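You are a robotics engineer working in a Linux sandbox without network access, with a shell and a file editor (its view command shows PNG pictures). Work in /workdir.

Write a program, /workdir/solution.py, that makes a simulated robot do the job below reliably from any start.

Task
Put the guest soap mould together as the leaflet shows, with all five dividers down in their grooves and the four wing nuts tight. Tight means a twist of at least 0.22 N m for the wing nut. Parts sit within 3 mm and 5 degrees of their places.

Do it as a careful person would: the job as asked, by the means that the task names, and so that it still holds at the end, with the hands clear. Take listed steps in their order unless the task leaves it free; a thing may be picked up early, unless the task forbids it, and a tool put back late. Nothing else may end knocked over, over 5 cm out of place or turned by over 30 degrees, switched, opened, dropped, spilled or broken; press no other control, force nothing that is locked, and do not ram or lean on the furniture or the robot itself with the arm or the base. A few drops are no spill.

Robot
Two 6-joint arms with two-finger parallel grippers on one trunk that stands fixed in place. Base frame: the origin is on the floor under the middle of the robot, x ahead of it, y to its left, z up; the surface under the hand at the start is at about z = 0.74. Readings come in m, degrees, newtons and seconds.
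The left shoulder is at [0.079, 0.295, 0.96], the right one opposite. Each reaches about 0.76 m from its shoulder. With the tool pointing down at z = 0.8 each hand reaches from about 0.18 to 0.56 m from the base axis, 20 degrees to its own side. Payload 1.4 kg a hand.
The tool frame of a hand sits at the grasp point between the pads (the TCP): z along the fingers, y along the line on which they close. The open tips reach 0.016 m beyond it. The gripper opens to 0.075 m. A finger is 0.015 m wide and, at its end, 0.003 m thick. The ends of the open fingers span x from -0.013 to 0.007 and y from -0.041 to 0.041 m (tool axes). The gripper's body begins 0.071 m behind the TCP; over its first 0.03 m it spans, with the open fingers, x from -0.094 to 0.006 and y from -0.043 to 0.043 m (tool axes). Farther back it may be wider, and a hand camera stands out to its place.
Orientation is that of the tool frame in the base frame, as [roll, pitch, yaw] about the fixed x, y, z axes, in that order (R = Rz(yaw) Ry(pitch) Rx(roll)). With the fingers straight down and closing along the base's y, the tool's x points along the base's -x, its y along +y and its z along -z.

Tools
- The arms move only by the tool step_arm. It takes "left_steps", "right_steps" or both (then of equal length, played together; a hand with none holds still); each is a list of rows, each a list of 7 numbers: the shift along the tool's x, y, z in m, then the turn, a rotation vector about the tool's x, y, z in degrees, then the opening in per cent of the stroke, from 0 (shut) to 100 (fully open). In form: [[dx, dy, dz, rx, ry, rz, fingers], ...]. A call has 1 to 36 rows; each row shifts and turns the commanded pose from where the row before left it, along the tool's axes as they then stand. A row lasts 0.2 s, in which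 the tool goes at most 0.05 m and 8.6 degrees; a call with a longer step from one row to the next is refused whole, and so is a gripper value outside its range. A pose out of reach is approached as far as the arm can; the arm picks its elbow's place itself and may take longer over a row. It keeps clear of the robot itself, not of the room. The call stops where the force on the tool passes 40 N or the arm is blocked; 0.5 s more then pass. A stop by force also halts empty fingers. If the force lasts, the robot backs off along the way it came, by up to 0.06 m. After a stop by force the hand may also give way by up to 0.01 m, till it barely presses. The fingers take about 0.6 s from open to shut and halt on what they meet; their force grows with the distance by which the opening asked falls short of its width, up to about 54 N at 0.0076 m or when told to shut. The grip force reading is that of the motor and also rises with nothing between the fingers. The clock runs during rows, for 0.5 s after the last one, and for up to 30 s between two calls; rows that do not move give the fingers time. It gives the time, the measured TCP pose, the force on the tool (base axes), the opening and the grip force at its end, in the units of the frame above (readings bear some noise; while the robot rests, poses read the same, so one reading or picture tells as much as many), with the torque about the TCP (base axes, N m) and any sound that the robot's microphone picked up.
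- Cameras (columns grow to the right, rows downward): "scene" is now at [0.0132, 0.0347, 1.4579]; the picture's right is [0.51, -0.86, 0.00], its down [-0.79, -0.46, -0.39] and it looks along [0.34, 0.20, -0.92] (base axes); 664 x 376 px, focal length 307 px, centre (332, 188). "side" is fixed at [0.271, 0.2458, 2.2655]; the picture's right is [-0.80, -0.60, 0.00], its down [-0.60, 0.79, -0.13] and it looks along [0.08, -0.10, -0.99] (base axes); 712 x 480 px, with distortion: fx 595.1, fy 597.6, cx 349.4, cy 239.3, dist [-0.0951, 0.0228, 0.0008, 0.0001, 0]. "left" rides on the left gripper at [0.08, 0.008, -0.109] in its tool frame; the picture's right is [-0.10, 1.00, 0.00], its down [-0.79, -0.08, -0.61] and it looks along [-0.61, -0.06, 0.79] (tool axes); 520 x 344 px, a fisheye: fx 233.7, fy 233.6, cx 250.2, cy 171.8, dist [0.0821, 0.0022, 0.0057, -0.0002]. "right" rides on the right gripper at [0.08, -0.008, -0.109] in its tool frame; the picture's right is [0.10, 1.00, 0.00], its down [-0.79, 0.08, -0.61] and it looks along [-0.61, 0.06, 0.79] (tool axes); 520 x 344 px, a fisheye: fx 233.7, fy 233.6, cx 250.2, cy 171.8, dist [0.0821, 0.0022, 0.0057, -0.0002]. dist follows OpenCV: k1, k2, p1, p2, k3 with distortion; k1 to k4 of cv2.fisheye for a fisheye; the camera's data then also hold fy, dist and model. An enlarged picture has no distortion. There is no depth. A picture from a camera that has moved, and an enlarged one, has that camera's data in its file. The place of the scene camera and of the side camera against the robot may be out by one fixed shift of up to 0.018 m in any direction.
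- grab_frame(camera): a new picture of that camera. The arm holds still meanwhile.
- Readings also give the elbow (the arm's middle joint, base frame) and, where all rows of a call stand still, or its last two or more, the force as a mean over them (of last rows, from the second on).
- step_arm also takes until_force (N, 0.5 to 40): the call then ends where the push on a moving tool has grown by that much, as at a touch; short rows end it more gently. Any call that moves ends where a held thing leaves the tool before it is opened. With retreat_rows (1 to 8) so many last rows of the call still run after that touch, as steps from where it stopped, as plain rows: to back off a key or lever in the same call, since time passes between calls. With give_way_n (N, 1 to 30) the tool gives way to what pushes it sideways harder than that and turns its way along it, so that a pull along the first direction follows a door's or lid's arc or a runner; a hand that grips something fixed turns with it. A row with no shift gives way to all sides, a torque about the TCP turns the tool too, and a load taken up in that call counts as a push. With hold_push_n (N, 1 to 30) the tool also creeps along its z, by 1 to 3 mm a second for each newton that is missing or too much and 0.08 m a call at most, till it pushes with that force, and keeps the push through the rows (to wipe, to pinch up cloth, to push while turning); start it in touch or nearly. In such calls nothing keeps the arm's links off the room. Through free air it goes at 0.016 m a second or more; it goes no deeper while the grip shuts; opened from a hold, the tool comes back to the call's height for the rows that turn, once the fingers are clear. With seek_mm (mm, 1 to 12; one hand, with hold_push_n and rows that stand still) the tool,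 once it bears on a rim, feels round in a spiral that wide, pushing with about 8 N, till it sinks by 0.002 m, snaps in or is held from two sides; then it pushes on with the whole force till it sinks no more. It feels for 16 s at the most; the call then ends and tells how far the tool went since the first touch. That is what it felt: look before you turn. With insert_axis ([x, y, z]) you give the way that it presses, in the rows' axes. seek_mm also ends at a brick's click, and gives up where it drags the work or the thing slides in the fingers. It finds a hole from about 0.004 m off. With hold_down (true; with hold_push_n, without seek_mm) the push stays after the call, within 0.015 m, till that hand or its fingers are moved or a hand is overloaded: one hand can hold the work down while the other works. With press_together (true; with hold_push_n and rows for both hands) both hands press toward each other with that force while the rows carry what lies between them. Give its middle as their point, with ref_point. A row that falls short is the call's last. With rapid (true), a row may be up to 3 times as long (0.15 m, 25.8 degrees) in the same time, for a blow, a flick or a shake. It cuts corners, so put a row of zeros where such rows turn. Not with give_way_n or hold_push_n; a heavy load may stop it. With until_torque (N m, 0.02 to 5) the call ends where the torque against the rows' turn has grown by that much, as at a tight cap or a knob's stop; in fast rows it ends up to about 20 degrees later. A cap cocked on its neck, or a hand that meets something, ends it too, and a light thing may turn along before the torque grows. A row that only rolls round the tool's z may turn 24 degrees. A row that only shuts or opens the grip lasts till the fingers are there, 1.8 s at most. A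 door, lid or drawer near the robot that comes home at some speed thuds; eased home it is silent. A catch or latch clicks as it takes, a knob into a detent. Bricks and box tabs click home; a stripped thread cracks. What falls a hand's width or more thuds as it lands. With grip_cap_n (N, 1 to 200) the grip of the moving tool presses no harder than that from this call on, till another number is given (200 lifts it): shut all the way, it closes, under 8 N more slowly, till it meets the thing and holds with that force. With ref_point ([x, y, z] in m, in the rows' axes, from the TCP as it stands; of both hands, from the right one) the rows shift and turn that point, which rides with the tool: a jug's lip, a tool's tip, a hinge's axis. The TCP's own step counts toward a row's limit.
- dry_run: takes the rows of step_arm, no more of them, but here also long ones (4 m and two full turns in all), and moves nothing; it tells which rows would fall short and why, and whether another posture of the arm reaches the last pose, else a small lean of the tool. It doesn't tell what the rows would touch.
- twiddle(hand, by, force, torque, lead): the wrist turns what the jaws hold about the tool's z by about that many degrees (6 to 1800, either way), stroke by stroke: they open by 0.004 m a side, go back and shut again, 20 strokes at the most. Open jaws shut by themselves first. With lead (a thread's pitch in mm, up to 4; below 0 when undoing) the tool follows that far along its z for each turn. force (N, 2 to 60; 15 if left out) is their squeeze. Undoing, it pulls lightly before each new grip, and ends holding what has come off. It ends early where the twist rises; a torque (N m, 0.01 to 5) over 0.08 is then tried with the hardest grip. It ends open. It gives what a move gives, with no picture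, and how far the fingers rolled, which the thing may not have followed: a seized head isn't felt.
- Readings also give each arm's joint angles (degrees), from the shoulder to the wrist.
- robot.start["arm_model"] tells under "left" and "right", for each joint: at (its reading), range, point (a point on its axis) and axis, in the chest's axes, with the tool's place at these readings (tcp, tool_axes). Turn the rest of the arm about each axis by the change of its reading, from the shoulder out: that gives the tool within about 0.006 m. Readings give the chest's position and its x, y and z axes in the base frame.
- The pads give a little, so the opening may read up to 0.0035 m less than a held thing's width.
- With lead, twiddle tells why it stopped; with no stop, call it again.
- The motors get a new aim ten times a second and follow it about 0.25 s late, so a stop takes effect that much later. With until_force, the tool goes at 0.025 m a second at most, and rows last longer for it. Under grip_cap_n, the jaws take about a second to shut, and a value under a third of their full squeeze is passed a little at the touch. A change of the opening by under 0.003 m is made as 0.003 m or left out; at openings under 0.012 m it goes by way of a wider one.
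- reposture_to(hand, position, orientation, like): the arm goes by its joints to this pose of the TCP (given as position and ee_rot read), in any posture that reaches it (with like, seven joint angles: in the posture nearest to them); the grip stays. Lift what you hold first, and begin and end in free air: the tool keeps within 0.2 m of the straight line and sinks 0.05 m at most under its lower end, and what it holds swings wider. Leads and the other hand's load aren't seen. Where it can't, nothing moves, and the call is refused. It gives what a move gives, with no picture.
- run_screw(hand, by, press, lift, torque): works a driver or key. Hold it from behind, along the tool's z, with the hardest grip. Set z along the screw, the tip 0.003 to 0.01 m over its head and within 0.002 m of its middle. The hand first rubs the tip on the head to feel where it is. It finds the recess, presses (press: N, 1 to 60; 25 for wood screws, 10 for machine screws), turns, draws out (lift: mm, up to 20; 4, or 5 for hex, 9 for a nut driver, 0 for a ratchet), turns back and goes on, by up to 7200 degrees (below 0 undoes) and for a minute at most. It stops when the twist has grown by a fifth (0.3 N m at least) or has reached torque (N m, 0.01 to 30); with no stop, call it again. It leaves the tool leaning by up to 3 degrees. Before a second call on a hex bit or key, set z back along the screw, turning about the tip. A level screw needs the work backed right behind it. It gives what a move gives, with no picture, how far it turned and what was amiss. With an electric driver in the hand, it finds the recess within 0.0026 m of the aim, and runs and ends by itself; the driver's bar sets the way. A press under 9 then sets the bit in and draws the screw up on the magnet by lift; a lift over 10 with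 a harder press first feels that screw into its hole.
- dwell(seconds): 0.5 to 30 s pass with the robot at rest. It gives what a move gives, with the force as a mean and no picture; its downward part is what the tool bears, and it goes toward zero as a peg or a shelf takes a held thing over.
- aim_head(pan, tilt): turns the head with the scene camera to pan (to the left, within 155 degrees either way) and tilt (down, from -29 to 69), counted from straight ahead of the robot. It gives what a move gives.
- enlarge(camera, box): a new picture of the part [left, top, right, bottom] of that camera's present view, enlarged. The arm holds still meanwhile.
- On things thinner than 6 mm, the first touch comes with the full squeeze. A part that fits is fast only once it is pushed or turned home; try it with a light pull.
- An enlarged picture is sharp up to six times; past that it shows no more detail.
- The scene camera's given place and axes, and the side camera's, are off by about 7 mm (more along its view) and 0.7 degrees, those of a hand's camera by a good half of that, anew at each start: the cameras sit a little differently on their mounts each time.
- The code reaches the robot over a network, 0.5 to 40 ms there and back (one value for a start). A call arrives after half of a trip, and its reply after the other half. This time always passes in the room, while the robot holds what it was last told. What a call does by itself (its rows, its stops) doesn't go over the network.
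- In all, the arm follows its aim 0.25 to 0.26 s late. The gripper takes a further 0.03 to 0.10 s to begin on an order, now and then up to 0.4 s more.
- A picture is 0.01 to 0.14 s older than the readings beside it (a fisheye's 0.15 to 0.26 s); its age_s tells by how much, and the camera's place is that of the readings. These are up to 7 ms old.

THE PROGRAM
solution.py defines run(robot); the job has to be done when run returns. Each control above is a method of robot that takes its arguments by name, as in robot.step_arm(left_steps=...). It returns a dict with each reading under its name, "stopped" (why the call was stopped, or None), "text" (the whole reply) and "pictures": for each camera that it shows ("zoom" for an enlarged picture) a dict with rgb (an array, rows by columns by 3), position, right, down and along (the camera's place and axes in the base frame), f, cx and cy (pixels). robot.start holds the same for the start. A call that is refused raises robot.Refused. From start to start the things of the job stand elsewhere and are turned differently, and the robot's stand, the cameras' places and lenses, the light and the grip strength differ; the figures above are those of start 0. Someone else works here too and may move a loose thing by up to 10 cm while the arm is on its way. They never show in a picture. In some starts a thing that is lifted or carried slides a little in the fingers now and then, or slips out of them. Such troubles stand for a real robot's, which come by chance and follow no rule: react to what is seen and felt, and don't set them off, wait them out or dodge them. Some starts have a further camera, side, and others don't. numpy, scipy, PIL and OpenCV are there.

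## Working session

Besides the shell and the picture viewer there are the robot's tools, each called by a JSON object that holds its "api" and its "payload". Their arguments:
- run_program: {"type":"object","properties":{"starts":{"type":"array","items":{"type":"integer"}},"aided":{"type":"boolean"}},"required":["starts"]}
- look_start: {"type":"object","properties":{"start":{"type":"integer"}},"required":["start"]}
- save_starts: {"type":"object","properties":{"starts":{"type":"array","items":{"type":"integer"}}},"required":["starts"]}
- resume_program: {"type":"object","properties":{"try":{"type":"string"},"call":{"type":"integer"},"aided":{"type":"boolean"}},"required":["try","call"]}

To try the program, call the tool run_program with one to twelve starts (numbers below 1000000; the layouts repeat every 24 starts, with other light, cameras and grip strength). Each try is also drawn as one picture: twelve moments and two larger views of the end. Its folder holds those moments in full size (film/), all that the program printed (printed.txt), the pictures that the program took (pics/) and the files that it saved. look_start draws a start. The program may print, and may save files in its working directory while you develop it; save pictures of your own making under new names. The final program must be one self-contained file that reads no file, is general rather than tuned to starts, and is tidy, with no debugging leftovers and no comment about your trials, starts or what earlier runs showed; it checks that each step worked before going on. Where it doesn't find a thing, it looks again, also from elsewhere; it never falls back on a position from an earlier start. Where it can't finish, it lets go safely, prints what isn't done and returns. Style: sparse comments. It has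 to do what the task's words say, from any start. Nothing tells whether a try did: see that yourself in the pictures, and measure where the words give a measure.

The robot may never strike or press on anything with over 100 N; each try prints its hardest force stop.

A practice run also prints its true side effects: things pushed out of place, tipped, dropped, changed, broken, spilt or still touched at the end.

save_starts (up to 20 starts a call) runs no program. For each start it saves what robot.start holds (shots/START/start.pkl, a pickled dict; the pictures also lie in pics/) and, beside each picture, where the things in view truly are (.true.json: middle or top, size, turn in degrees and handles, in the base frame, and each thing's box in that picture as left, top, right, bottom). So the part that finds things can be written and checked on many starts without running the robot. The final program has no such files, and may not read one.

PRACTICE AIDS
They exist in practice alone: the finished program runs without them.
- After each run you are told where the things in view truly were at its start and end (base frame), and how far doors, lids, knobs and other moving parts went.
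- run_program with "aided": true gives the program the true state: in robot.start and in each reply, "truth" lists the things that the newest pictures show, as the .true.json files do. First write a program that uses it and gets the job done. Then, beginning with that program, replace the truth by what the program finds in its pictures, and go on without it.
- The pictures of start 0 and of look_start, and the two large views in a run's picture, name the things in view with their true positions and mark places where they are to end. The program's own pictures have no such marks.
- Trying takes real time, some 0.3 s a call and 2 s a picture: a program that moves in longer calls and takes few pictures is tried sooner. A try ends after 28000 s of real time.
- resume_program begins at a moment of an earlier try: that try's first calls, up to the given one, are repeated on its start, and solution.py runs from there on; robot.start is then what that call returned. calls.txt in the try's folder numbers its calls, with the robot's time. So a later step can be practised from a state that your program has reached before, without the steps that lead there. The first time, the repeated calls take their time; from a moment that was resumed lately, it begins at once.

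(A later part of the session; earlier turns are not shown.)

{"api": "run_program", "payload": {"starts": [12,13,14,15,16,17,18,19,20,21,22,23]}}

```text
start 12: the program ran to its end; ended at 8 s after 13 calls; force stops 0; side effects: none; picture: runs/018_start12/film.png
truly, at the start (base frame, m): mould base middle [0.501, 0.169, 0.783], turned -86.0 degrees; long mould wall middle [0.675, 0.475, 0.761], turned 175.0 degrees; short mould wall middle [0.339, 0.253, 0.761], turned -92.0 degrees; clamp bar middle [0.279, 0.164, 0.747], turned -96.0 degrees; long mould wall middle [0.561, 0.386, 0.761], turned -162.0 degrees; short mould wall middle [0.302, 0.526, 0.761], turned 56.0 degrees; clamp bar middle [0.353, 0.065, 0.747], turned 89.0 degrees; long divider middle [0.51, 0.005, 0.771], turned 0.0 degrees; long divider middle [0.51, -0.03, 0.771], turned 0.0 degrees; short divider middle [0.51, -0.065, 0.771], turned 0.0 degrees; short divider middle [0.51, -0.1, 0.771], turned 0.0 degrees; short divider middle [0.51, -0.135, 0.771], turned 0.0 degrees; wing nut middle [0.418, -0.075, 0.749], turned -81.0 degrees; wing nut middle [0.29, -0.01, 0.749], turned -49.0 degrees; wing nut middle [0.665, -0.075, 0.749], turned -176.0 degrees; wing nut middle [0.395, -0.123, 0.749], turned -4.0 degrees
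truly, at the end (base frame, m): mould base middle [0.501, 0.169, 0.783], turned -86.0 degrees; long mould wall middle [0.675, 0.475, 0.761], turned 175.0 degrees; short mould wall middle [0.339, 0.253, 0.761], turned -92.0 degrees; clamp bar middle [0.279, 0.164, 0.747], turned -96.0 degrees; long mould wall middle [0.561, 0.386, 0.761], turned -162.0 degrees; short mould wall middle [0.302, 0.526, 0.761], turned 56.0 degrees; clamp bar middle [0.353, 0.065, 0.747], turned 89.0 degrees; long divider middle [0.51, 0.005, 0.771], turned 0.0 degrees; long divider middle [0.51, -0.03, 0.771], turned 0.0 degrees; short divider middle [0.51, -0.065, 0.771], turned 0.0 degrees; short divider middle [0.51, -0.1, 0.771], turned 0.0 degrees; short divider middle [0.51, -0.135, 0.771], turned 0.0 degrees; wing nut middle [0.418, -0.075, 0.749], turned -81.0 degrees; wing nut middle [0.29, -0.01, 0.749], turned -49.0 degrees; wing nut middle [0.665, -0.075, 0.749], turned -176.0 degrees; wing nut middle [0.395, -0.123, 0.749], turned -4.0 degrees

start 13: the program ran to its end; ended at 8 s after 13 calls; force stops 0; side effects: none; picture: runs/018_start13/film.png
truly, at the start (base frame, m): mould base middle [0.53, 0.192, 0.783], turned -94.0 degrees; long mould wall middle [0.498, 0.362, 0.761], turned -174.0 degrees; short mould wall middle [0.544, 0.429, 0.761], turned -6.0 degrees; clamp bar middle [0.291, 0.169, 0.747], turned -88.0 degrees; long mould wall middle [0.636, 0.479, 0.761], turned 174.0 degrees; short mould wall middle [0.386, 0.52, 0.761], turned 7.0 degrees; clamp bar middle [0.355, 0.206, 0.747], turned -81.0 degrees; long divider middle [0.498, 0.008, 0.771], turned 2.0 degrees; long divider middle [0.499, -0.027, 0.771], turned 2.0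 degrees; short divider middle [0.501, -0.062, 0.771], turned 2.0 degrees; short divider middle [0.502, -0.097, 0.771], turned 2.0 degrees; short divider middle [0.504, -0.132, 0.771], turned 2.0 degrees; wing nut middle [0.27, -0.033, 0.749], turned -148.0 degrees; wing nut middle [0.382, 0.092, 0.749], turned -1.0 degrees; wing nut middle [0.281, 0.031, 0.749], turned -29.0 degrees; wing nut middle [0.386, -0.089, 0.749], turned -180.0 degrees
truly, at the end (base frame, m): mould base middle [0.53, 0.192, 0.783], turned -94.0 degrees; long mould wall middle [0.498, 0.362, 0.761], turned -174.0 degrees; short mould wall middle [0.544, 0.429, 0.761], turned -6.0 degrees; clamp bar middle [0.291, 0.169, 0.747], turned -88.0 degrees; long mould wall middle [0.636, 0.479, 0.761], turned 174.0 degrees; short mould wall middle [0.386, 0.52, 0.761], turned 7.0 degrees; clamp bar middle [0.355, 0.206, 0.747], turned -81.0 degrees; long divider middle [0.498, 0.008, 0.771], turned 2.0 degrees; long divider middle [0.499, -0.027, 0.771], turned 2.0 degrees; short divider middle [0.501, -0.062, 0.771], turned 2.0 degrees; short divider middle [0.502, -0.097, 0.771], turned 2.0 degrees; short divider middle [0.504, -0.132, 0.771], turned 2.0 degrees; wing nut middle [0.27, -0.033, 0.749], turned -148.0 degrees; wing nut middle [0.382, 0.092, 0.749], turned -1.0 degrees; wing nut middle [0.281, 0.031, 0.749], turned -29.0 degrees; wing nut middle [0.386, -0.089, 0.749], turned -180.0 degrees

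start 14: the program ran to its end; ended at 9 s after 13 calls; force stops 0; side effects: none; picture: runs/018_start14/film.png
truly, at the start (base frame, m): mould base middle [0.525, 0.015, 0.783], turned -93.0 degrees; long mould wall middle [0.481, 0.188, 0.761], turned -177.0 degrees; short mould wall middle [0.451, 0.427, 0.761], turned 34.0 degrees; clamp bar middle [0.293, -0.014, 0.747], turned -88.0 degrees; long mould wall middle [0.388, 0.28, 0.761], turned 11.0 degrees; short mould wall middle [0.632, 0.334, 0.761], turned 33.0 degrees; clamp bar middle [0.387, 0.041, 0.747], turned -88.0 degrees; long divider middle [0.537, -0.167, 0.771], turned -14.0 degrees; long divider middle [0.528, -0.201, 0.771], turned -14.0 degrees; short divider middle [0.52, -0.235, 0.771], turned -14.0 degrees; short divider middle [0.512, -0.269, 0.771], turned -14.0 degrees; short divider middle [0.504, -0.303, 0.771], turned -14.0 degrees; wing nut middle [0.341, -0.287, 0.749], turned -177.0 degrees; wing nut middle [0.291, -0.178, 0.749], turned 58.0 degrees; wing nut middle [0.315, -0.232, 0.749], turned -178.0 degrees; wing nut middle [0.344, -0.165, 0.749], turned 3.0 degrees
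truly, at the end (base frame, m): mould base middle [0.525, 0.015, 0.783], turned -93.0 degrees; long mould wall middle [0.481, 0.188, 0.761], turned -177.0 degrees; short mould wall middle [0.451, 0.427, 0.761], turned 34.0 degrees; clamp bar middle [0.293, -0.014, 0.747], turned -88.0 degrees; long mould wall middle [0.388, 0.28, 0.761], turned 11.0 degrees; short mould wall middle [0.632, 0.334, 0.761], turned 33.0 degrees; clamp bar middle [0.387, 0.041, 0.747], turned -88.0 degrees; long divider middle [0.537, -0.167, 0.771], turned -14.0 degrees; long divider middle [0.528, -0.201, 0.771], turned -14.0 degrees; short divider middle [0.52, -0.235, 0.771], turned -14.0 degrees; short divider middle [0.512, -0.269, 0.771], turned -14.0 degrees; short divider middle [0.504, -0.303, 0.771], turned -14.0 degrees; wing nut middle [0.341, -0.287, 0.749], turned -177.0 degrees; wing nut middle [0.291, -0.178, 0.749], turned 58.0 degrees; wing nut middle [0.315, -0.232, 0.749], turned -178.0 degrees; wing nut middle [0.344, -0.165, 0.749], turned 3.0 degrees

start 15: the program ran to its end; ended at 9 s after 13 calls; force stops 0; side effects: none; picture: runs/018_start15/film.png
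truly, at the start (base frame, m): mould base middle [0.565, 0.134, 0.783], turned -180.0 degrees; long mould wall middle [0.617, 0.39, 0.761], turned 3.0 degrees; short mould wall middle [0.441, 0.465, 0.761], turned 74.0 degrees; clamp bar middle [0.338, 0.131, 0.747], turned 91.0 degrees; long mould wall middle [0.333, 0.432, 0.761], turned -75.0 degrees; short mould wall middle [0.586, 0.457, 0.761], turned -152.0 degrees; clamp bar middle [0.405, 0.255, 0.747], turned -91.0 degrees; long divider middle [0.551, -0.009, 0.771], turned -10.0 degrees; long divider middle [0.545, -0.043, 0.771], turned -10.0 degrees; short divider middle [0.539, -0.078, 0.771], turned -10.0 degrees; short divider middle [0.533, -0.112, 0.771], turned -10.0 degrees; short divider middle [0.527, -0.147, 0.771], turned -10.0 degrees; wing nut middle [0.402, -0.113, 0.749], turned 15.0 degrees; wing nut middle [0.324, -0.116, 0.749], turned 44.0 degrees; wing nut middle [0.355, -0.019, 0.749], turned 91.0 degrees; wing nut middle [0.328, 0.256, 0.749], turned 76.0 degrees
truly, at the end (base frame, m): mould base middle [0.565, 0.134, 0.783], turned -180.0 degrees; long mould wall middle [0.617, 0.39, 0.761], turned 3.0 degrees; short mould wall middle [0.441, 0.465, 0.761], turned 74.0 degrees; clamp bar middle [0.338, 0.131, 0.747], turned 91.0 degrees; long mould wall middle [0.333, 0.432, 0.761], turned -75.0 degrees; short mould wall middle [0.586, 0.457, 0.761], turned -152.0 degrees; clamp bar middle [0.405, 0.255, 0.747], turned -91.0 degrees; long divider middle [0.551, -0.009, 0.771], turned -10.0 degrees; long divider middle [0.545, -0.043, 0.771], turned -10.0 degrees; short divider middle [0.539, -0.078, 0.771], turned -10.0 degrees; short divider middle [0.533, -0.112, 0.771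], turned -10.0 degrees; short divider middle [0.527, -0.147, 0.771], turned -10.0 degrees; wing nut middle [0.402, -0.113, 0.749], turned 15.0 degrees; wing nut middle [0.324, -0.116, 0.749], turned 44.0 degrees; wing nut middle [0.355, -0.019, 0.749], turned 91.0 degrees; wing nut middle [0.328, 0.256, 0.749], turned 76.0 degrees

start 16: the program ran to its end; ended at 9 s after 13 calls; force stops 0; side effects: none; picture: runs/018_start16/film.png
truly, at the start (base frame, m): mould base middle [0.478, 0.064, 0.783], turned -94.0 degrees; long mould wall middle [0.427, 0.258, 0.761], turned 173.0 degrees; short mould wall middle [0.386, 0.446, 0.761], turned 39.0 degrees; clamp bar middle [0.25, 0.092, 0.747], turned -89.0 degrees; long mould wall middle [0.44, 0.323, 0.761], turned -172.0 degrees; short mould wall middle [0.229, 0.347, 0.761], turned 96.0 degrees; clamp bar middle [0.332, 0.077, 0.747], turned -85.0 degrees; long divider middle [0.457, -0.126, 0.771], turned 7.0 degrees; long divider middle [0.461, -0.161, 0.771], turned 7.0 degrees; short divider middle [0.465, -0.195, 0.771], turned 7.0 degrees; short divider middle [0.47, -0.23, 0.771], turned 7.0 degrees; short divider middle [0.474, -0.265, 0.771], turned 7.0 degrees; wing nut middle [0.291, -0.083, 0.749], turned -110.0 degrees; wing nut middle [0.267, -0.149, 0.749], turned 43.0 degrees; wing nut middle [0.25, -0.24, 0.749], turned 21.0 degrees; wing nut middle [0.363, -0.219, 0.749], turned 107.0 degrees
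truly, at the end (base frame, m): mould base middle [0.478, 0.064, 0.783], turned -94.0 degrees; long mould wall middle [0.427, 0.258, 0.761], turned 173.0 degrees; short mould wall middle [0.386, 0.446, 0.761], turned 39.0 degrees; clamp bar middle [0.25, 0.092, 0.747], turned -89.0 degrees; long mould wall middle [0.44, 0.323, 0.761], turned -172.0 degrees; short mould wall middle [0.229, 0.347, 0.761], turned 96.0 degrees; clamp bar middle [0.332, 0.077, 0.747], turned -85.0 degrees; long divider middle [0.457, -0.126, 0.771], turned 7.0 degrees; long divider middle [0.461, -0.161, 0.771], turned 7.0 degrees; short divider middle [0.465, -0.195, 0.771], turned 7.0 degrees; short divider middle [0.47, -0.23, 0.771], turned 7.0 degrees; short divider middle [0.474, -0.265, 0.771], turned 7.0 degrees; wing nut middle [0.291, -0.083, 0.749], turned -110.0 degrees; wing nut middle [0.267, -0.149, 0.749], turned 43.0 degrees; wing nut middle [0.25, -0.24, 0.749], turned 21.0 degrees; wing nut middle [0.363, -0.219, 0.749], turned 107.0 degrees

start 17: the program ran to its end; ended at 8 s after 13 calls; force stops 0; side effects: none; picture: runs/018_start17/film.png
truly, at the start (base frame, m): mould base middle [0.626, 0.081, 0.783], turned -82.0 degrees; long mould wall middle [0.561, 0.258, 0.761], turned 173.0 degrees; short mould wall middle [0.465, 0.363, 0.761], turned 180.0 degrees; clamp bar middle [0.381, 0.204, 0.747], turned -86.0 degrees; long mould wall middle [0.561, 0.32, 0.761], turned -178.0 degrees; short mould wall middle [0.533, 0.431, 0.761], turned -14.0 degrees; clamp bar middle [0.447, 0.127, 0.747], turned -86.0 degrees; long divider middle [0.557, -0.122, 0.771], turned 18.0 degrees; long divider middle [0.568, -0.155, 0.771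], turned 18.0 degrees; short divider middle [0.579, -0.189, 0.771], turned 18.0 degrees; short divider middle [0.59, -0.222, 0.771], turned 18.0 degrees; short divider middle [0.601, -0.255, 0.771], turned 18.0 degrees; wing nut middle [0.401, -0.178, 0.749], turned 178.0 degrees; wing nut middle [0.441, -0.259, 0.749], turned 94.0 degrees; wing nut middle [0.403, -0.003, 0.749], turned 36.0 degrees; wing nut middle [0.387, -0.105, 0.749], turned -114.0 degrees
truly, at the end (base frame, m): mould base middle [0.626, 0.081, 0.783], turned -82.0 degrees; long mould wall middle [0.561, 0.258, 0.761], turned 173.0 degrees; short mould wall middle [0.465, 0.363, 0.761], turned 180.0 degrees; clamp bar middle [0.381, 0.204, 0.747], turned -86.0 degrees; long mould wall middle [0.561, 0.32, 0.761], turned -178.0 degrees; short mould wall middle [0.533, 0.431, 0.761], turned -14.0 degrees; clamp bar middle [0.447, 0.127, 0.747], turned -86.0 degrees; long divider middle [0.557, -0.122, 0.771], turned 18.0 degrees; long divider middle [0.568, -0.155, 0.771], turned 18.0 degrees; short divider middle [0.579, -0.189, 0.771], turned 18.0 degrees; short divider middle [0.59, -0.222, 0.771], turned 18.0 degrees; short divider middle [0.601, -0.255, 0.771], turned 18.0 degrees; wing nut middle [0.401, -0.178, 0.749], turned 178.0 degrees; wing nut middle [0.441, -0.259, 0.749], turned 94.0 degrees; wing nut middle [0.403, -0.003, 0.749], turned 36.0 degrees; wing nut middle [0.387, -0.105, 0.749], turned -114.0 degrees

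start 18: the program ran to its end; ended at 8 s after 13 calls; force stops 0; side effects: none; picture: runs/018_start18/film.png
truly, at the start (base frame, m): mould base middle [0.598, 0.068, 0.783], turned -92.0 degrees; long mould wall middle [0.53, 0.233, 0.761], turned -175.0 degrees; short mould wall middle [0.373, 0.371, 0.761], turned -21.0 degrees; clamp bar middle [0.342, 0.099, 0.747], turned -85.0 degrees; long mould wall middle [0.61, 0.406, 0.761], turned 172.0 degrees; short mould wall middle [0.5, 0.293, 0.761], turned -178.0 degrees; clamp bar middle [0.43, 0.104, 0.747], turned 110.0 degrees; long divider middle [0.56, -0.095, 0.771], turned 0.0 degrees; long divider middle [0.56, -0.13, 0.771], turned 0.0 degrees; short divider middle [0.56, -0.165, 0.771], turned 0.0 degrees; short divider middle [0.56, -0.2, 0.771], turned 0.0 degrees; short divider middle [0.56, -0.235, 0.771], turned 0.0 degrees; wing nut middle [0.329, 0.22, 0.749], turned 100.0 degrees; wing nut middle [0.468, -0.054, 0.749], turned 68.0 degrees; wing nut middle [0.379, -0.227, 0.749], turned -10.0 degrees; wing nut middle [0.435, -0.273, 0.749], turned 28.0 degrees
truly, at the end (base frame, m): mould base middle [0.598, 0.068, 0.783], turned -92.0 degrees; long mould wall middle [0.53, 0.233, 0.761], turned -175.0 degrees; short mould wall middle [0.373, 0.371, 0.761], turned -21.0 degrees; clamp bar middle [0.342, 0.099, 0.747], turned -85.0 degrees; long mould wall middle [0.61, 0.406, 0.761], turned 172.0 degrees; short mould wall middle [0.5, 0.293, 0.761], turned -178.0 degrees; clamp bar middle [0.43, 0.104, 0.747], turned 110.0 degrees; long divider middle [0.56, -0.095, 0.771], turned 0.0 degrees; long divider middle [0.56, -0.13, 0.771], turned 0.0 degrees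; short divider middle [0.56, -0.165, 0.771], turned 0.0 degrees; short divider middle [0.56, -0.2, 0.771], turned 0.0 degrees; short divider middle [0.56, -0.235, 0.771], turned 0.0 degrees; wing nut middle [0.329, 0.22, 0.749], turned 100.0 degrees; wing nut middle [0.468, -0.054, 0.749], turned 68.0 degrees; wing nut middle [0.379, -0.227, 0.749], turned -10.0 degrees; wing nut middle [0.435, -0.273, 0.749], turned 28.0 degrees

start 19: the program ran to its end; ended at 7 s after 13 calls; force stops 0; side effects: none; picture: runs/018_start19/film.png
truly, at the start (base frame, m): mould base middle [0.447, 0.178, 0.783], turned -88.0 degrees; long mould wall middle [0.443, 0.347, 0.761], turned -177.0 degrees; short mould wall middle [0.244, 0.525, 0.761], turned -78.0 degrees; clamp bar middle [0.235, 0.324, 0.747], turned -105.0 degrees; long mould wall middle [0.478, 0.402, 0.761], turned -178.0 degrees; short mould wall middle [0.352, 0.528, 0.761], turned 9.0 degrees; clamp bar middle [0.294, 0.128, 0.747], turned -104.0 degrees; long divider middle [0.492, -0.017, 0.771], turned 3.0 degrees; long divider middle [0.494, -0.052, 0.771], turned 3.0 degrees; short divider middle [0.496, -0.087, 0.771], turned 3.0 degrees; short divider middle [0.498, -0.122, 0.771], turned 3.0 degrees; short divider middle [0.5, -0.157, 0.771], turned 3.0 degrees; wing nut middle [0.247, -0.049, 0.749], turned 111.0 degrees; wing nut middle [0.295, -0.09, 0.749], turned -66.0 degrees; wing nut middle [0.226, 0.163, 0.749], turned -93.0 degrees; wing nut middle [0.631, 0.048, 0.749], turned 102.0 degrees
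truly, at the end (base frame, m): mould base middle [0.447, 0.178, 0.783], turned -88.0 degrees; long mould wall middle [0.443, 0.347, 0.761], turned -177.0 degrees; short mould wall middle [0.244, 0.525, 0.761], turned -78.0 degrees; clamp bar middle [0.235, 0.324, 0.747], turned -105.0 degrees; long mould wall middle [0.478, 0.402, 0.761], turned -178.0 degrees; short mould wall middle [0.352, 0.528, 0.761], turned 9.0 degrees; clamp bar middle [0.294, 0.128, 0.747], turned -104.0 degrees; long divider middle [0.492, -0.017, 0.771], turned 3.0 degrees; long divider middle [0.494, -0.052, 0.771], turned 3.0 degrees; short divider middle [0.496, -0.087, 0.771], turned 3.0 degrees; short divider middle [0.498, -0.122, 0.771], turned 3.0 degrees; short divider middle [0.5, -0.157, 0.771], turned 3.0 degrees; wing nut middle [0.247, -0.049, 0.749], turned 111.0 degrees; wing nut middle [0.295, -0.09, 0.749], turned -66.0 degrees; wing nut middle [0.226, 0.163, 0.749], turned -93.0 degrees; wing nut middle [0.631, 0.048, 0.749], turned 102.0 degrees

start 20: the program ran to its end; ended at 7 s after 13 calls; force stops 0; side effects: none; picture: runs/018_start20/film.png
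truly, at the start (base frame, m): mould base middle [0.562, 0.241, 0.783], turned -88.0 degrees; long mould wall middle [0.528, 0.406, 0.761], turned -1.0 degrees; short mould wall middle [0.335, 0.503, 0.761], turned -107.0 degrees; clamp bar middle [0.336, 0.043, 0.747], turned 102.0 degrees; long mould wall middle [0.498, 0.469, 0.761], turned 175.0 degrees; short mould wall middle [0.46, 0.56, 0.761], turned -51.0 degrees; clamp bar middle [0.394, 0.287, 0.747], turned -111.0 degrees; long divider middle [0.576, 0.065, 0.771], turned -10.0 degrees; long divider middle [0.57, 0.03, 0.771], turned -10.0 degrees; short divider middle [0.565, -0.004, 0.771], turned -10.0 degrees; short divider middle [0.559, -0.039, 0.771], turned -10.0 degrees; short divider middle [0.553, -0.073, 0.771], turned -10.0 degrees; wing nut middle [0.309, 0.272, 0.749], turned 121.0 degrees; wing nut middle [0.423, 0.129, 0.749], turned 150.0 degrees; wing nut middle [0.45, -0.105, 0.749], turned -29.0 degrees; wing nut middle [0.43, 0.069, 0.749], turned -27.0 degrees
truly, at the end (base frame, m): mould base middle [0.562, 0.241, 0.783], turned -88.0 degrees; long mould wall middle [0.528, 0.406, 0.761], turned -1.0 degrees; short mould wall middle [0.335, 0.503, 0.761], turned -107.0 degrees; clamp bar middle [0.336, 0.043, 0.747], turned 102.0 degrees; long mould wall middle [0.498, 0.469, 0.761], turned 175.0 degrees; short mould wall middle [0.46, 0.56, 0.761], turned -51.0 degrees; clamp bar middle [0.394, 0.287, 0.747], turned -111.0 degrees; long divider middle [0.576, 0.065, 0.771], turned -10.0 degrees; long divider middle [0.57, 0.03, 0.771], turned -10.0 degrees; short divider middle [0.565, -0.004, 0.771], turned -10.0 degrees; short divider middle [0.559, -0.039, 0.771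], turned -10.0 degrees; short divider middle [0.553, -0.073, 0.771], turned -10.0 degrees; wing nut middle [0.309, 0.272, 0.749], turned 121.0 degrees; wing nut middle [0.423, 0.129, 0.749], turned 150.0 degrees; wing nut middle [0.45, -0.105, 0.749], turned -29.0 degrees; wing nut middle [0.43, 0.069, 0.749], turned -27.0 degrees

start 21: the program ran to its end; ended at 8 s after 13 calls; force stops 0; side effects: none; picture: runs/018_start21/film.png
truly, at the start (base frame, m): mould base middle [0.509, 0.123, 0.783], turned -95.0 degrees; long mould wall middle [0.496, 0.284, 0.761], turned -178.0 degrees; short mould wall middle [0.513, 0.42, 0.761], turned 4.0 degrees; clamp bar middle [0.291, 0.289, 0.747], turned 103.0 degrees; long mould wall middle [0.495, 0.331, 0.761], turned -178.0 degrees; short mould wall middle [0.437, 0.489, 0.761], turned -15.0 degrees; clamp bar middle [0.372, 0.155, 0.747], turned -91.0 degrees; long divider middle [0.569, -0.048, 0.771], turned -9.0 degrees; long divider middle [0.563, -0.083, 0.771], turned -9.0 degrees; short divider middle [0.558, -0.118, 0.771], turned -9.0 degrees; short divider middle [0.552, -0.152, 0.771], turned -9.0 degrees; short divider middle [0.547, -0.187, 0.771], turned -9.0 degrees; wing nut middle [0.437, -0.114, 0.749], turned -142.0 degrees; wing nut middle [0.326, 0.012, 0.749], turned -79.0 degrees; wing nut middle [0.397, -0.195, 0.749], turned 36.0 degrees; wing nut middle [0.375, 0.033, 0.749], turned -177.0 degrees
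truly, at the end (base frame, m): mould base middle [0.509, 0.123, 0.783], turned -95.0 degrees; long mould wall middle [0.496, 0.284, 0.761], turned -178.0 degrees; short mould wall middle [0.513, 0.42, 0.761], turned 4.0 degrees; clamp bar middle [0.291, 0.289, 0.747], turned 103.0 degrees; long mould wall middle [0.495, 0.331, 0.761], turned -178.0 degrees; short mould wall middle [0.437, 0.489, 0.761], turned -15.0 degrees; clamp bar middle [0.372, 0.155, 0.747], turned -91.0 degrees; long divider middle [0.569, -0.048, 0.771], turned -9.0 degrees; long divider middle [0.563, -0.083, 0.771], turned -9.0 degrees; short divider middle [0.558, -0.118, 0.771], turned -9.0 degrees; short divider middle [0.552, -0.152, 0.771], turned -9.0 degrees; short divider middle [0.547, -0.187, 0.771], turned -9.0 degrees; wing nut middle [0.437, -0.114, 0.749], turned -142.0 degrees; wing nut middle [0.326, 0.012, 0.749], turned -79.0 degrees; wing nut middle [0.397, -0.195, 0.749], turned 36.0 degrees; wing nut middle [0.375, 0.033, 0.749], turned -177.0 degrees

start 22: the program ran to its end; ended at 7 s after 13 calls; force stops 0; side effects: none; picture: runs/018_start22/film.png
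truly, at the start (base frame, m): mould base middle [0.489, 0.167, 0.783], turned -88.0 degrees; long mould wall middle [0.471, 0.347, 0.761], turned -178.0 degrees; short mould wall middle [0.317, 0.509, 0.761], turned 123.0 degrees; clamp bar middle [0.26, 0.288, 0.747], turned 79.0 degrees; long mould wall middle [0.554, 0.415, 0.761], turned -167.0 degrees; short mould wall middle [0.523, 0.486, 0.761], turned 174.0 degrees; clamp bar middle [0.338, 0.147, 0.747], turned -81.0 degrees; long divider middle [0.531, -0.013, 0.771], turned -12.0 degrees; long divider middle [0.523, -0.047, 0.771], turned -12.0 degrees; short divider middle [0.516, -0.081, 0.771], turned -12.0 degrees; short divider middle [0.508, -0.115, 0.771], turned -12.0 degrees; short divider middle [0.501, -0.15, 0.771], turned -12.0 degrees; wing nut middle [0.329, 0.012, 0.749], turned -56.0 degrees; wing nut middle [0.325, -0.117, 0.749], turned 164.0 degrees; wing nut middle [0.616, 0.06, 0.749], turned 42.0 degrees; wing nut middle [0.404, -0.081, 0.749], turned -121.0 degrees
truly, at the end (base frame, m): mould base middle [0.489, 0.167, 0.783], turned -88.0 degrees; long mould wall middle [0.471, 0.347, 0.761], turned -178.0 degrees; short mould wall middle [0.317, 0.509, 0.761], turned 123.0 degrees; clamp bar middle [0.26, 0.288, 0.747], turned 79.0 degrees; long mould wall middle [0.554, 0.415, 0.761], turned -167.0 degrees; short mould wall middle [0.523, 0.486, 0.761], turned 174.0 degrees; clamp bar middle [0.338, 0.147, 0.747], turned -81.0 degrees; long divider middle [0.531, -0.013, 0.771], turned -12.0 degrees; long divider middle [0.523, -0.047, 0.771], turned -12.0 degrees; short divider middle [0.516, -0.081, 0.771], turned -12.0 degrees; short divider middle [0.508, -0.115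, 0.771], turned -12.0 degrees; short divider middle [0.501, -0.15, 0.771], turned -12.0 degrees; wing nut middle [0.329, 0.012, 0.749], turned -56.0 degrees; wing nut middle [0.325, -0.117, 0.749], turned 164.0 degrees; wing nut middle [0.616, 0.06, 0.749], turned 42.0 degrees; wing nut middle [0.404, -0.081, 0.749], turned -121.0 degrees

start 23: the program ran to its end; ended at 7 s after 13 calls; force stops 0; side effects: none; picture: runs/018_start23/film.png
truly, at the start (base frame, m): mould base middle [0.556, 0.091, 0.783], turned -87.0 degrees; long mould wall middle [0.432, 0.261, 0.761], turned 179.0 degrees; short mould wall middle [0.468, 0.415, 0.761], turned 15.0 degrees; clamp bar middle [0.302, 0.116, 0.747], turned -88.0 degrees; long mould wall middle [0.485, 0.307, 0.761], turned -180.0 degrees; short mould wall middle [0.687, 0.399, 0.761], turned -117.0 degrees; clamp bar middle [0.389, 0.138, 0.747], turned -89.0 degrees; long divider middle [0.534, -0.09, 0.771], turned 3.0 degrees; long divider middle [0.536, -0.125, 0.771], turned 3.0 degrees; short divider middle [0.538, -0.16, 0.771], turned 3.0 degrees; short divider middle [0.54, -0.195, 0.771], turned 3.0 degrees; short divider middle [0.542, -0.23, 0.771], turned 3.0 degrees; wing nut middle [0.35, -0.097, 0.749], turned 142.0 degrees; wing nut middle [0.414, -0.051, 0.749], turned 174.0 degrees; wing nut middle [0.352, -0.189, 0.749], turned 146.0 degrees; wing nut middle [0.25, 0.111, 0.749], turned -106.0 degrees
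truly, at the end (base frame, m): mould base middle [0.556, 0.091, 0.783], turned -87.0 degrees; long mould wall middle [0.432, 0.261, 0.761], turned 179.0 degrees; short mould wall middle [0.468, 0.415, 0.761], turned 15.0 degrees; clamp bar middle [0.302, 0.116, 0.747], turned -88.0 degrees; long mould wall middle [0.485, 0.307, 0.761], turned -180.0 degrees; short mould wall middle [0.687, 0.399, 0.761], turned -117.0 degrees; clamp bar middle [0.389, 0.138, 0.747], turned -89.0 degrees; long divider middle [0.534, -0.09, 0.771], turned 3.0 degrees; long divider middle [0.536, -0.125, 0.771], turned 3.0 degrees; short divider middle [0.538, -0.16, 0.771], turned 3.0 degrees; short divider middle [0.54, -0.195, 0.771], turned 3.0 degrees; short divider middle [0.542, -0.23, 0.771], turned 3.0 degrees; wing nut middle [0.35, -0.097, 0.749], turned 142.0 degrees; wing nut middle [0.414, -0.051, 0.749], turned 174.0 degrees; wing nut middle [0.352, -0.189, 0.749], turned 146.0 degrees; wing nut middle [0.25, 0.111, 0.749], turned -106.0 degrees
```

```bash
cd /workdir; ls -la . src dev data; wc -l src/*.py
```

```text
.:
total 44
drwxr-xr-x  9 agent agent 4096 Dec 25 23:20 .
drwxr-xr-x 22 root  root  4096 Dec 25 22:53 ..
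drwxr-xr-x  2 agent agent 4096 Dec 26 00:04 data
drwxr-xr-x  3 agent agent 4096 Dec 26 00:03 dev
drwxr-xr-x  2 agent agent 4096 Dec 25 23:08 pics
drwxr-xr-x 40 agent agent 4096 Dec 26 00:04 runs
drwxr-xr-x 26 agent agent 4096 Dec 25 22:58 shots
-rw-r--r--  1 agent agent  646 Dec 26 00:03 solution.py
drwxr-xr-x  2 agent agent 4096 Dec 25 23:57 src
drwxr-xr-x  3 agent agent 4096 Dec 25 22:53 start0

data:
total 326248
drwxr-xr-x 2 agent agent     4096 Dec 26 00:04 .
drwxr-xr-x 9 agent agent     4096 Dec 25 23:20 ..
-rw-r--r-- 1 agent agent     1199 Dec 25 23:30 D.json
-rw-r--r-- 1 agent agent 21042586 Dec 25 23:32 geo.pkl
-rw-r--r-- 1 agent agent   373205 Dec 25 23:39 handfits.pkl
-rw-r--r-- 1 agent agent    15632 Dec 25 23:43 hyst.npy
-rw-r--r-- 1 agent agent 55001812 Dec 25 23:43 hyst.pkl
-rw-r--r-- 1 agent agent 33374422 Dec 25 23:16 survey0.pkl
-rw-r--r-- 1 agent agent  7497155 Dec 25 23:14 survey1.pkl
-rw-r--r-- 1 agent agent  7497146 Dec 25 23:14 survey10.pkl
-rw-r--r-- 1 agent agent  7497147 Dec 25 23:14 survey11.pkl
-rw-r--r-- 1 agent agent  7497133 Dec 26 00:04 survey12.pkl
-rw-r--r-- 1 agent agent  7497153 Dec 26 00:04 survey13.pkl
-rw-r--r-- 1 agent agent  7497144 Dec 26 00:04 survey14.pkl
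-rw-r--r-- 1 agent agent  7497148 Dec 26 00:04 survey15.pkl
-rw-r--r-- 1 agent agent  7497146 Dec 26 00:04 survey16.pkl
-rw-r--r-- 1 agent agent  7497146 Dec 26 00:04 survey17.pkl
-rw-r--r-- 1 agent agent  7497145 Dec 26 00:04 survey18.pkl
-rw-r--r-- 1 agent agent  7497149 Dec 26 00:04 survey19.pkl
-rw-r--r-- 1 agent agent 33374080 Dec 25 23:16 survey2.pkl
-rw-r--r-- 1 agent agent  7497140 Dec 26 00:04 survey20.pkl
-rw-r--r-- 1 agent agent  7497150 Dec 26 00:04 survey21.pkl
-rw-r--r-- 1 agent agent  7497142 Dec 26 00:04 survey22.pkl
-rw-r--r-- 1 agent agent  7497141 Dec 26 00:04 survey23.pkl
-rw-r--r-- 1 agent agent  7497142 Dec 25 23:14 survey3.pkl
-rw-r--r-- 1 agent agent 33374095 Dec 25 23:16 survey4.pkl
-rw-r--r-- 1 agent agent  7497143 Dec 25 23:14 survey5.pkl
-rw-r--r-- 1 agent agent  7497128 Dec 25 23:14 survey6.pkl
-rw-r--r-- 1 agent agent  7497144 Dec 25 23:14 survey7.pkl
-rw-r--r-- 1 agent agent  7497145 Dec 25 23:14 survey8.pkl
-rw-r--r-- 1 agent agent  7497154 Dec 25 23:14 survey9.pkl

dev:
total 84
drwxr-xr-x 3 agent agent 4096 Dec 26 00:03 .
drwxr-xr-x 9 agent agent 4096 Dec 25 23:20 ..
drwxr-xr-x 2 agent agent 4096 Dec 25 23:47 __pycache__
-rw-r--r-- 1 agent agent 1196 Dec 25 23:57 aid.py
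-rw-r--r-- 1 agent agent  519 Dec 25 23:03 an1.py
-rw-r--r-- 1 agent agent 2215 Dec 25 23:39 an2.py
-rw-r--r-- 1 agent agent 1255 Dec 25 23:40 an3.py
-rw-r--r-- 1 agent agent  919 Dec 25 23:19 col.py
-rw-r--r-- 1 agent agent 4112 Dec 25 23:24 dims.py
-rw-r--r-- 1 agent agent 3359 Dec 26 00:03 exp_nut.py
-rw-r--r-- 1 agent agent 3321 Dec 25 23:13 kin.py
-rw-r--r-- 1 agent agent 3148 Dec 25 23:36 lib.py
-rw-r--r-- 1 agent agent  675 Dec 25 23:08 mos.py
-rw-r--r-- 1 agent agent  578 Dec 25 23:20 t1.py
-rw-r--r-- 1 agent agent 1920 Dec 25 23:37 t2.py
-rw-r--r-- 1 agent agent  293 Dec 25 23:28 t3.py
-rw-r--r-- 1 agent agent 1667 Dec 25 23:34 t4.py
-rw-r--r-- 1 agent agent 1449 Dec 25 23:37 t5.py
-rw-r--r-- 1 agent agent 1361 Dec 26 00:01 t6.py
-rw-r--r-- 1 agent agent 1229 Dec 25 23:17 top.py

src:
total 60
drwxr-xr-x 2 agent agent  4096 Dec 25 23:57 .
drwxr-xr-x 9 agent agent  4096 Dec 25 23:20 ..
-rw-r--r-- 1 agent agent  1708 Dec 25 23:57 a_base.py
-rw-r--r-- 1 agent agent  8459 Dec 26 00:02 b_shapes.py
-rw-r--r-- 1 agent agent 16942 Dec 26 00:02 c_vision.py
-rw-r--r-- 1 agent agent  3017 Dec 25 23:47 d_chain.py
-rw-r--r-- 1 agent agent  7548 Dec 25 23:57 e_arm.py
-rw-r--r-- 1 agent agent  3515 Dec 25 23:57 f_world.py
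   91 src/a_base.py
  208 src/b_shapes.py
  325 src/c_vision.py
   57 src/d_chain.py
  171 src/e_arm.py
   78 src/f_world.py
  930 total
```

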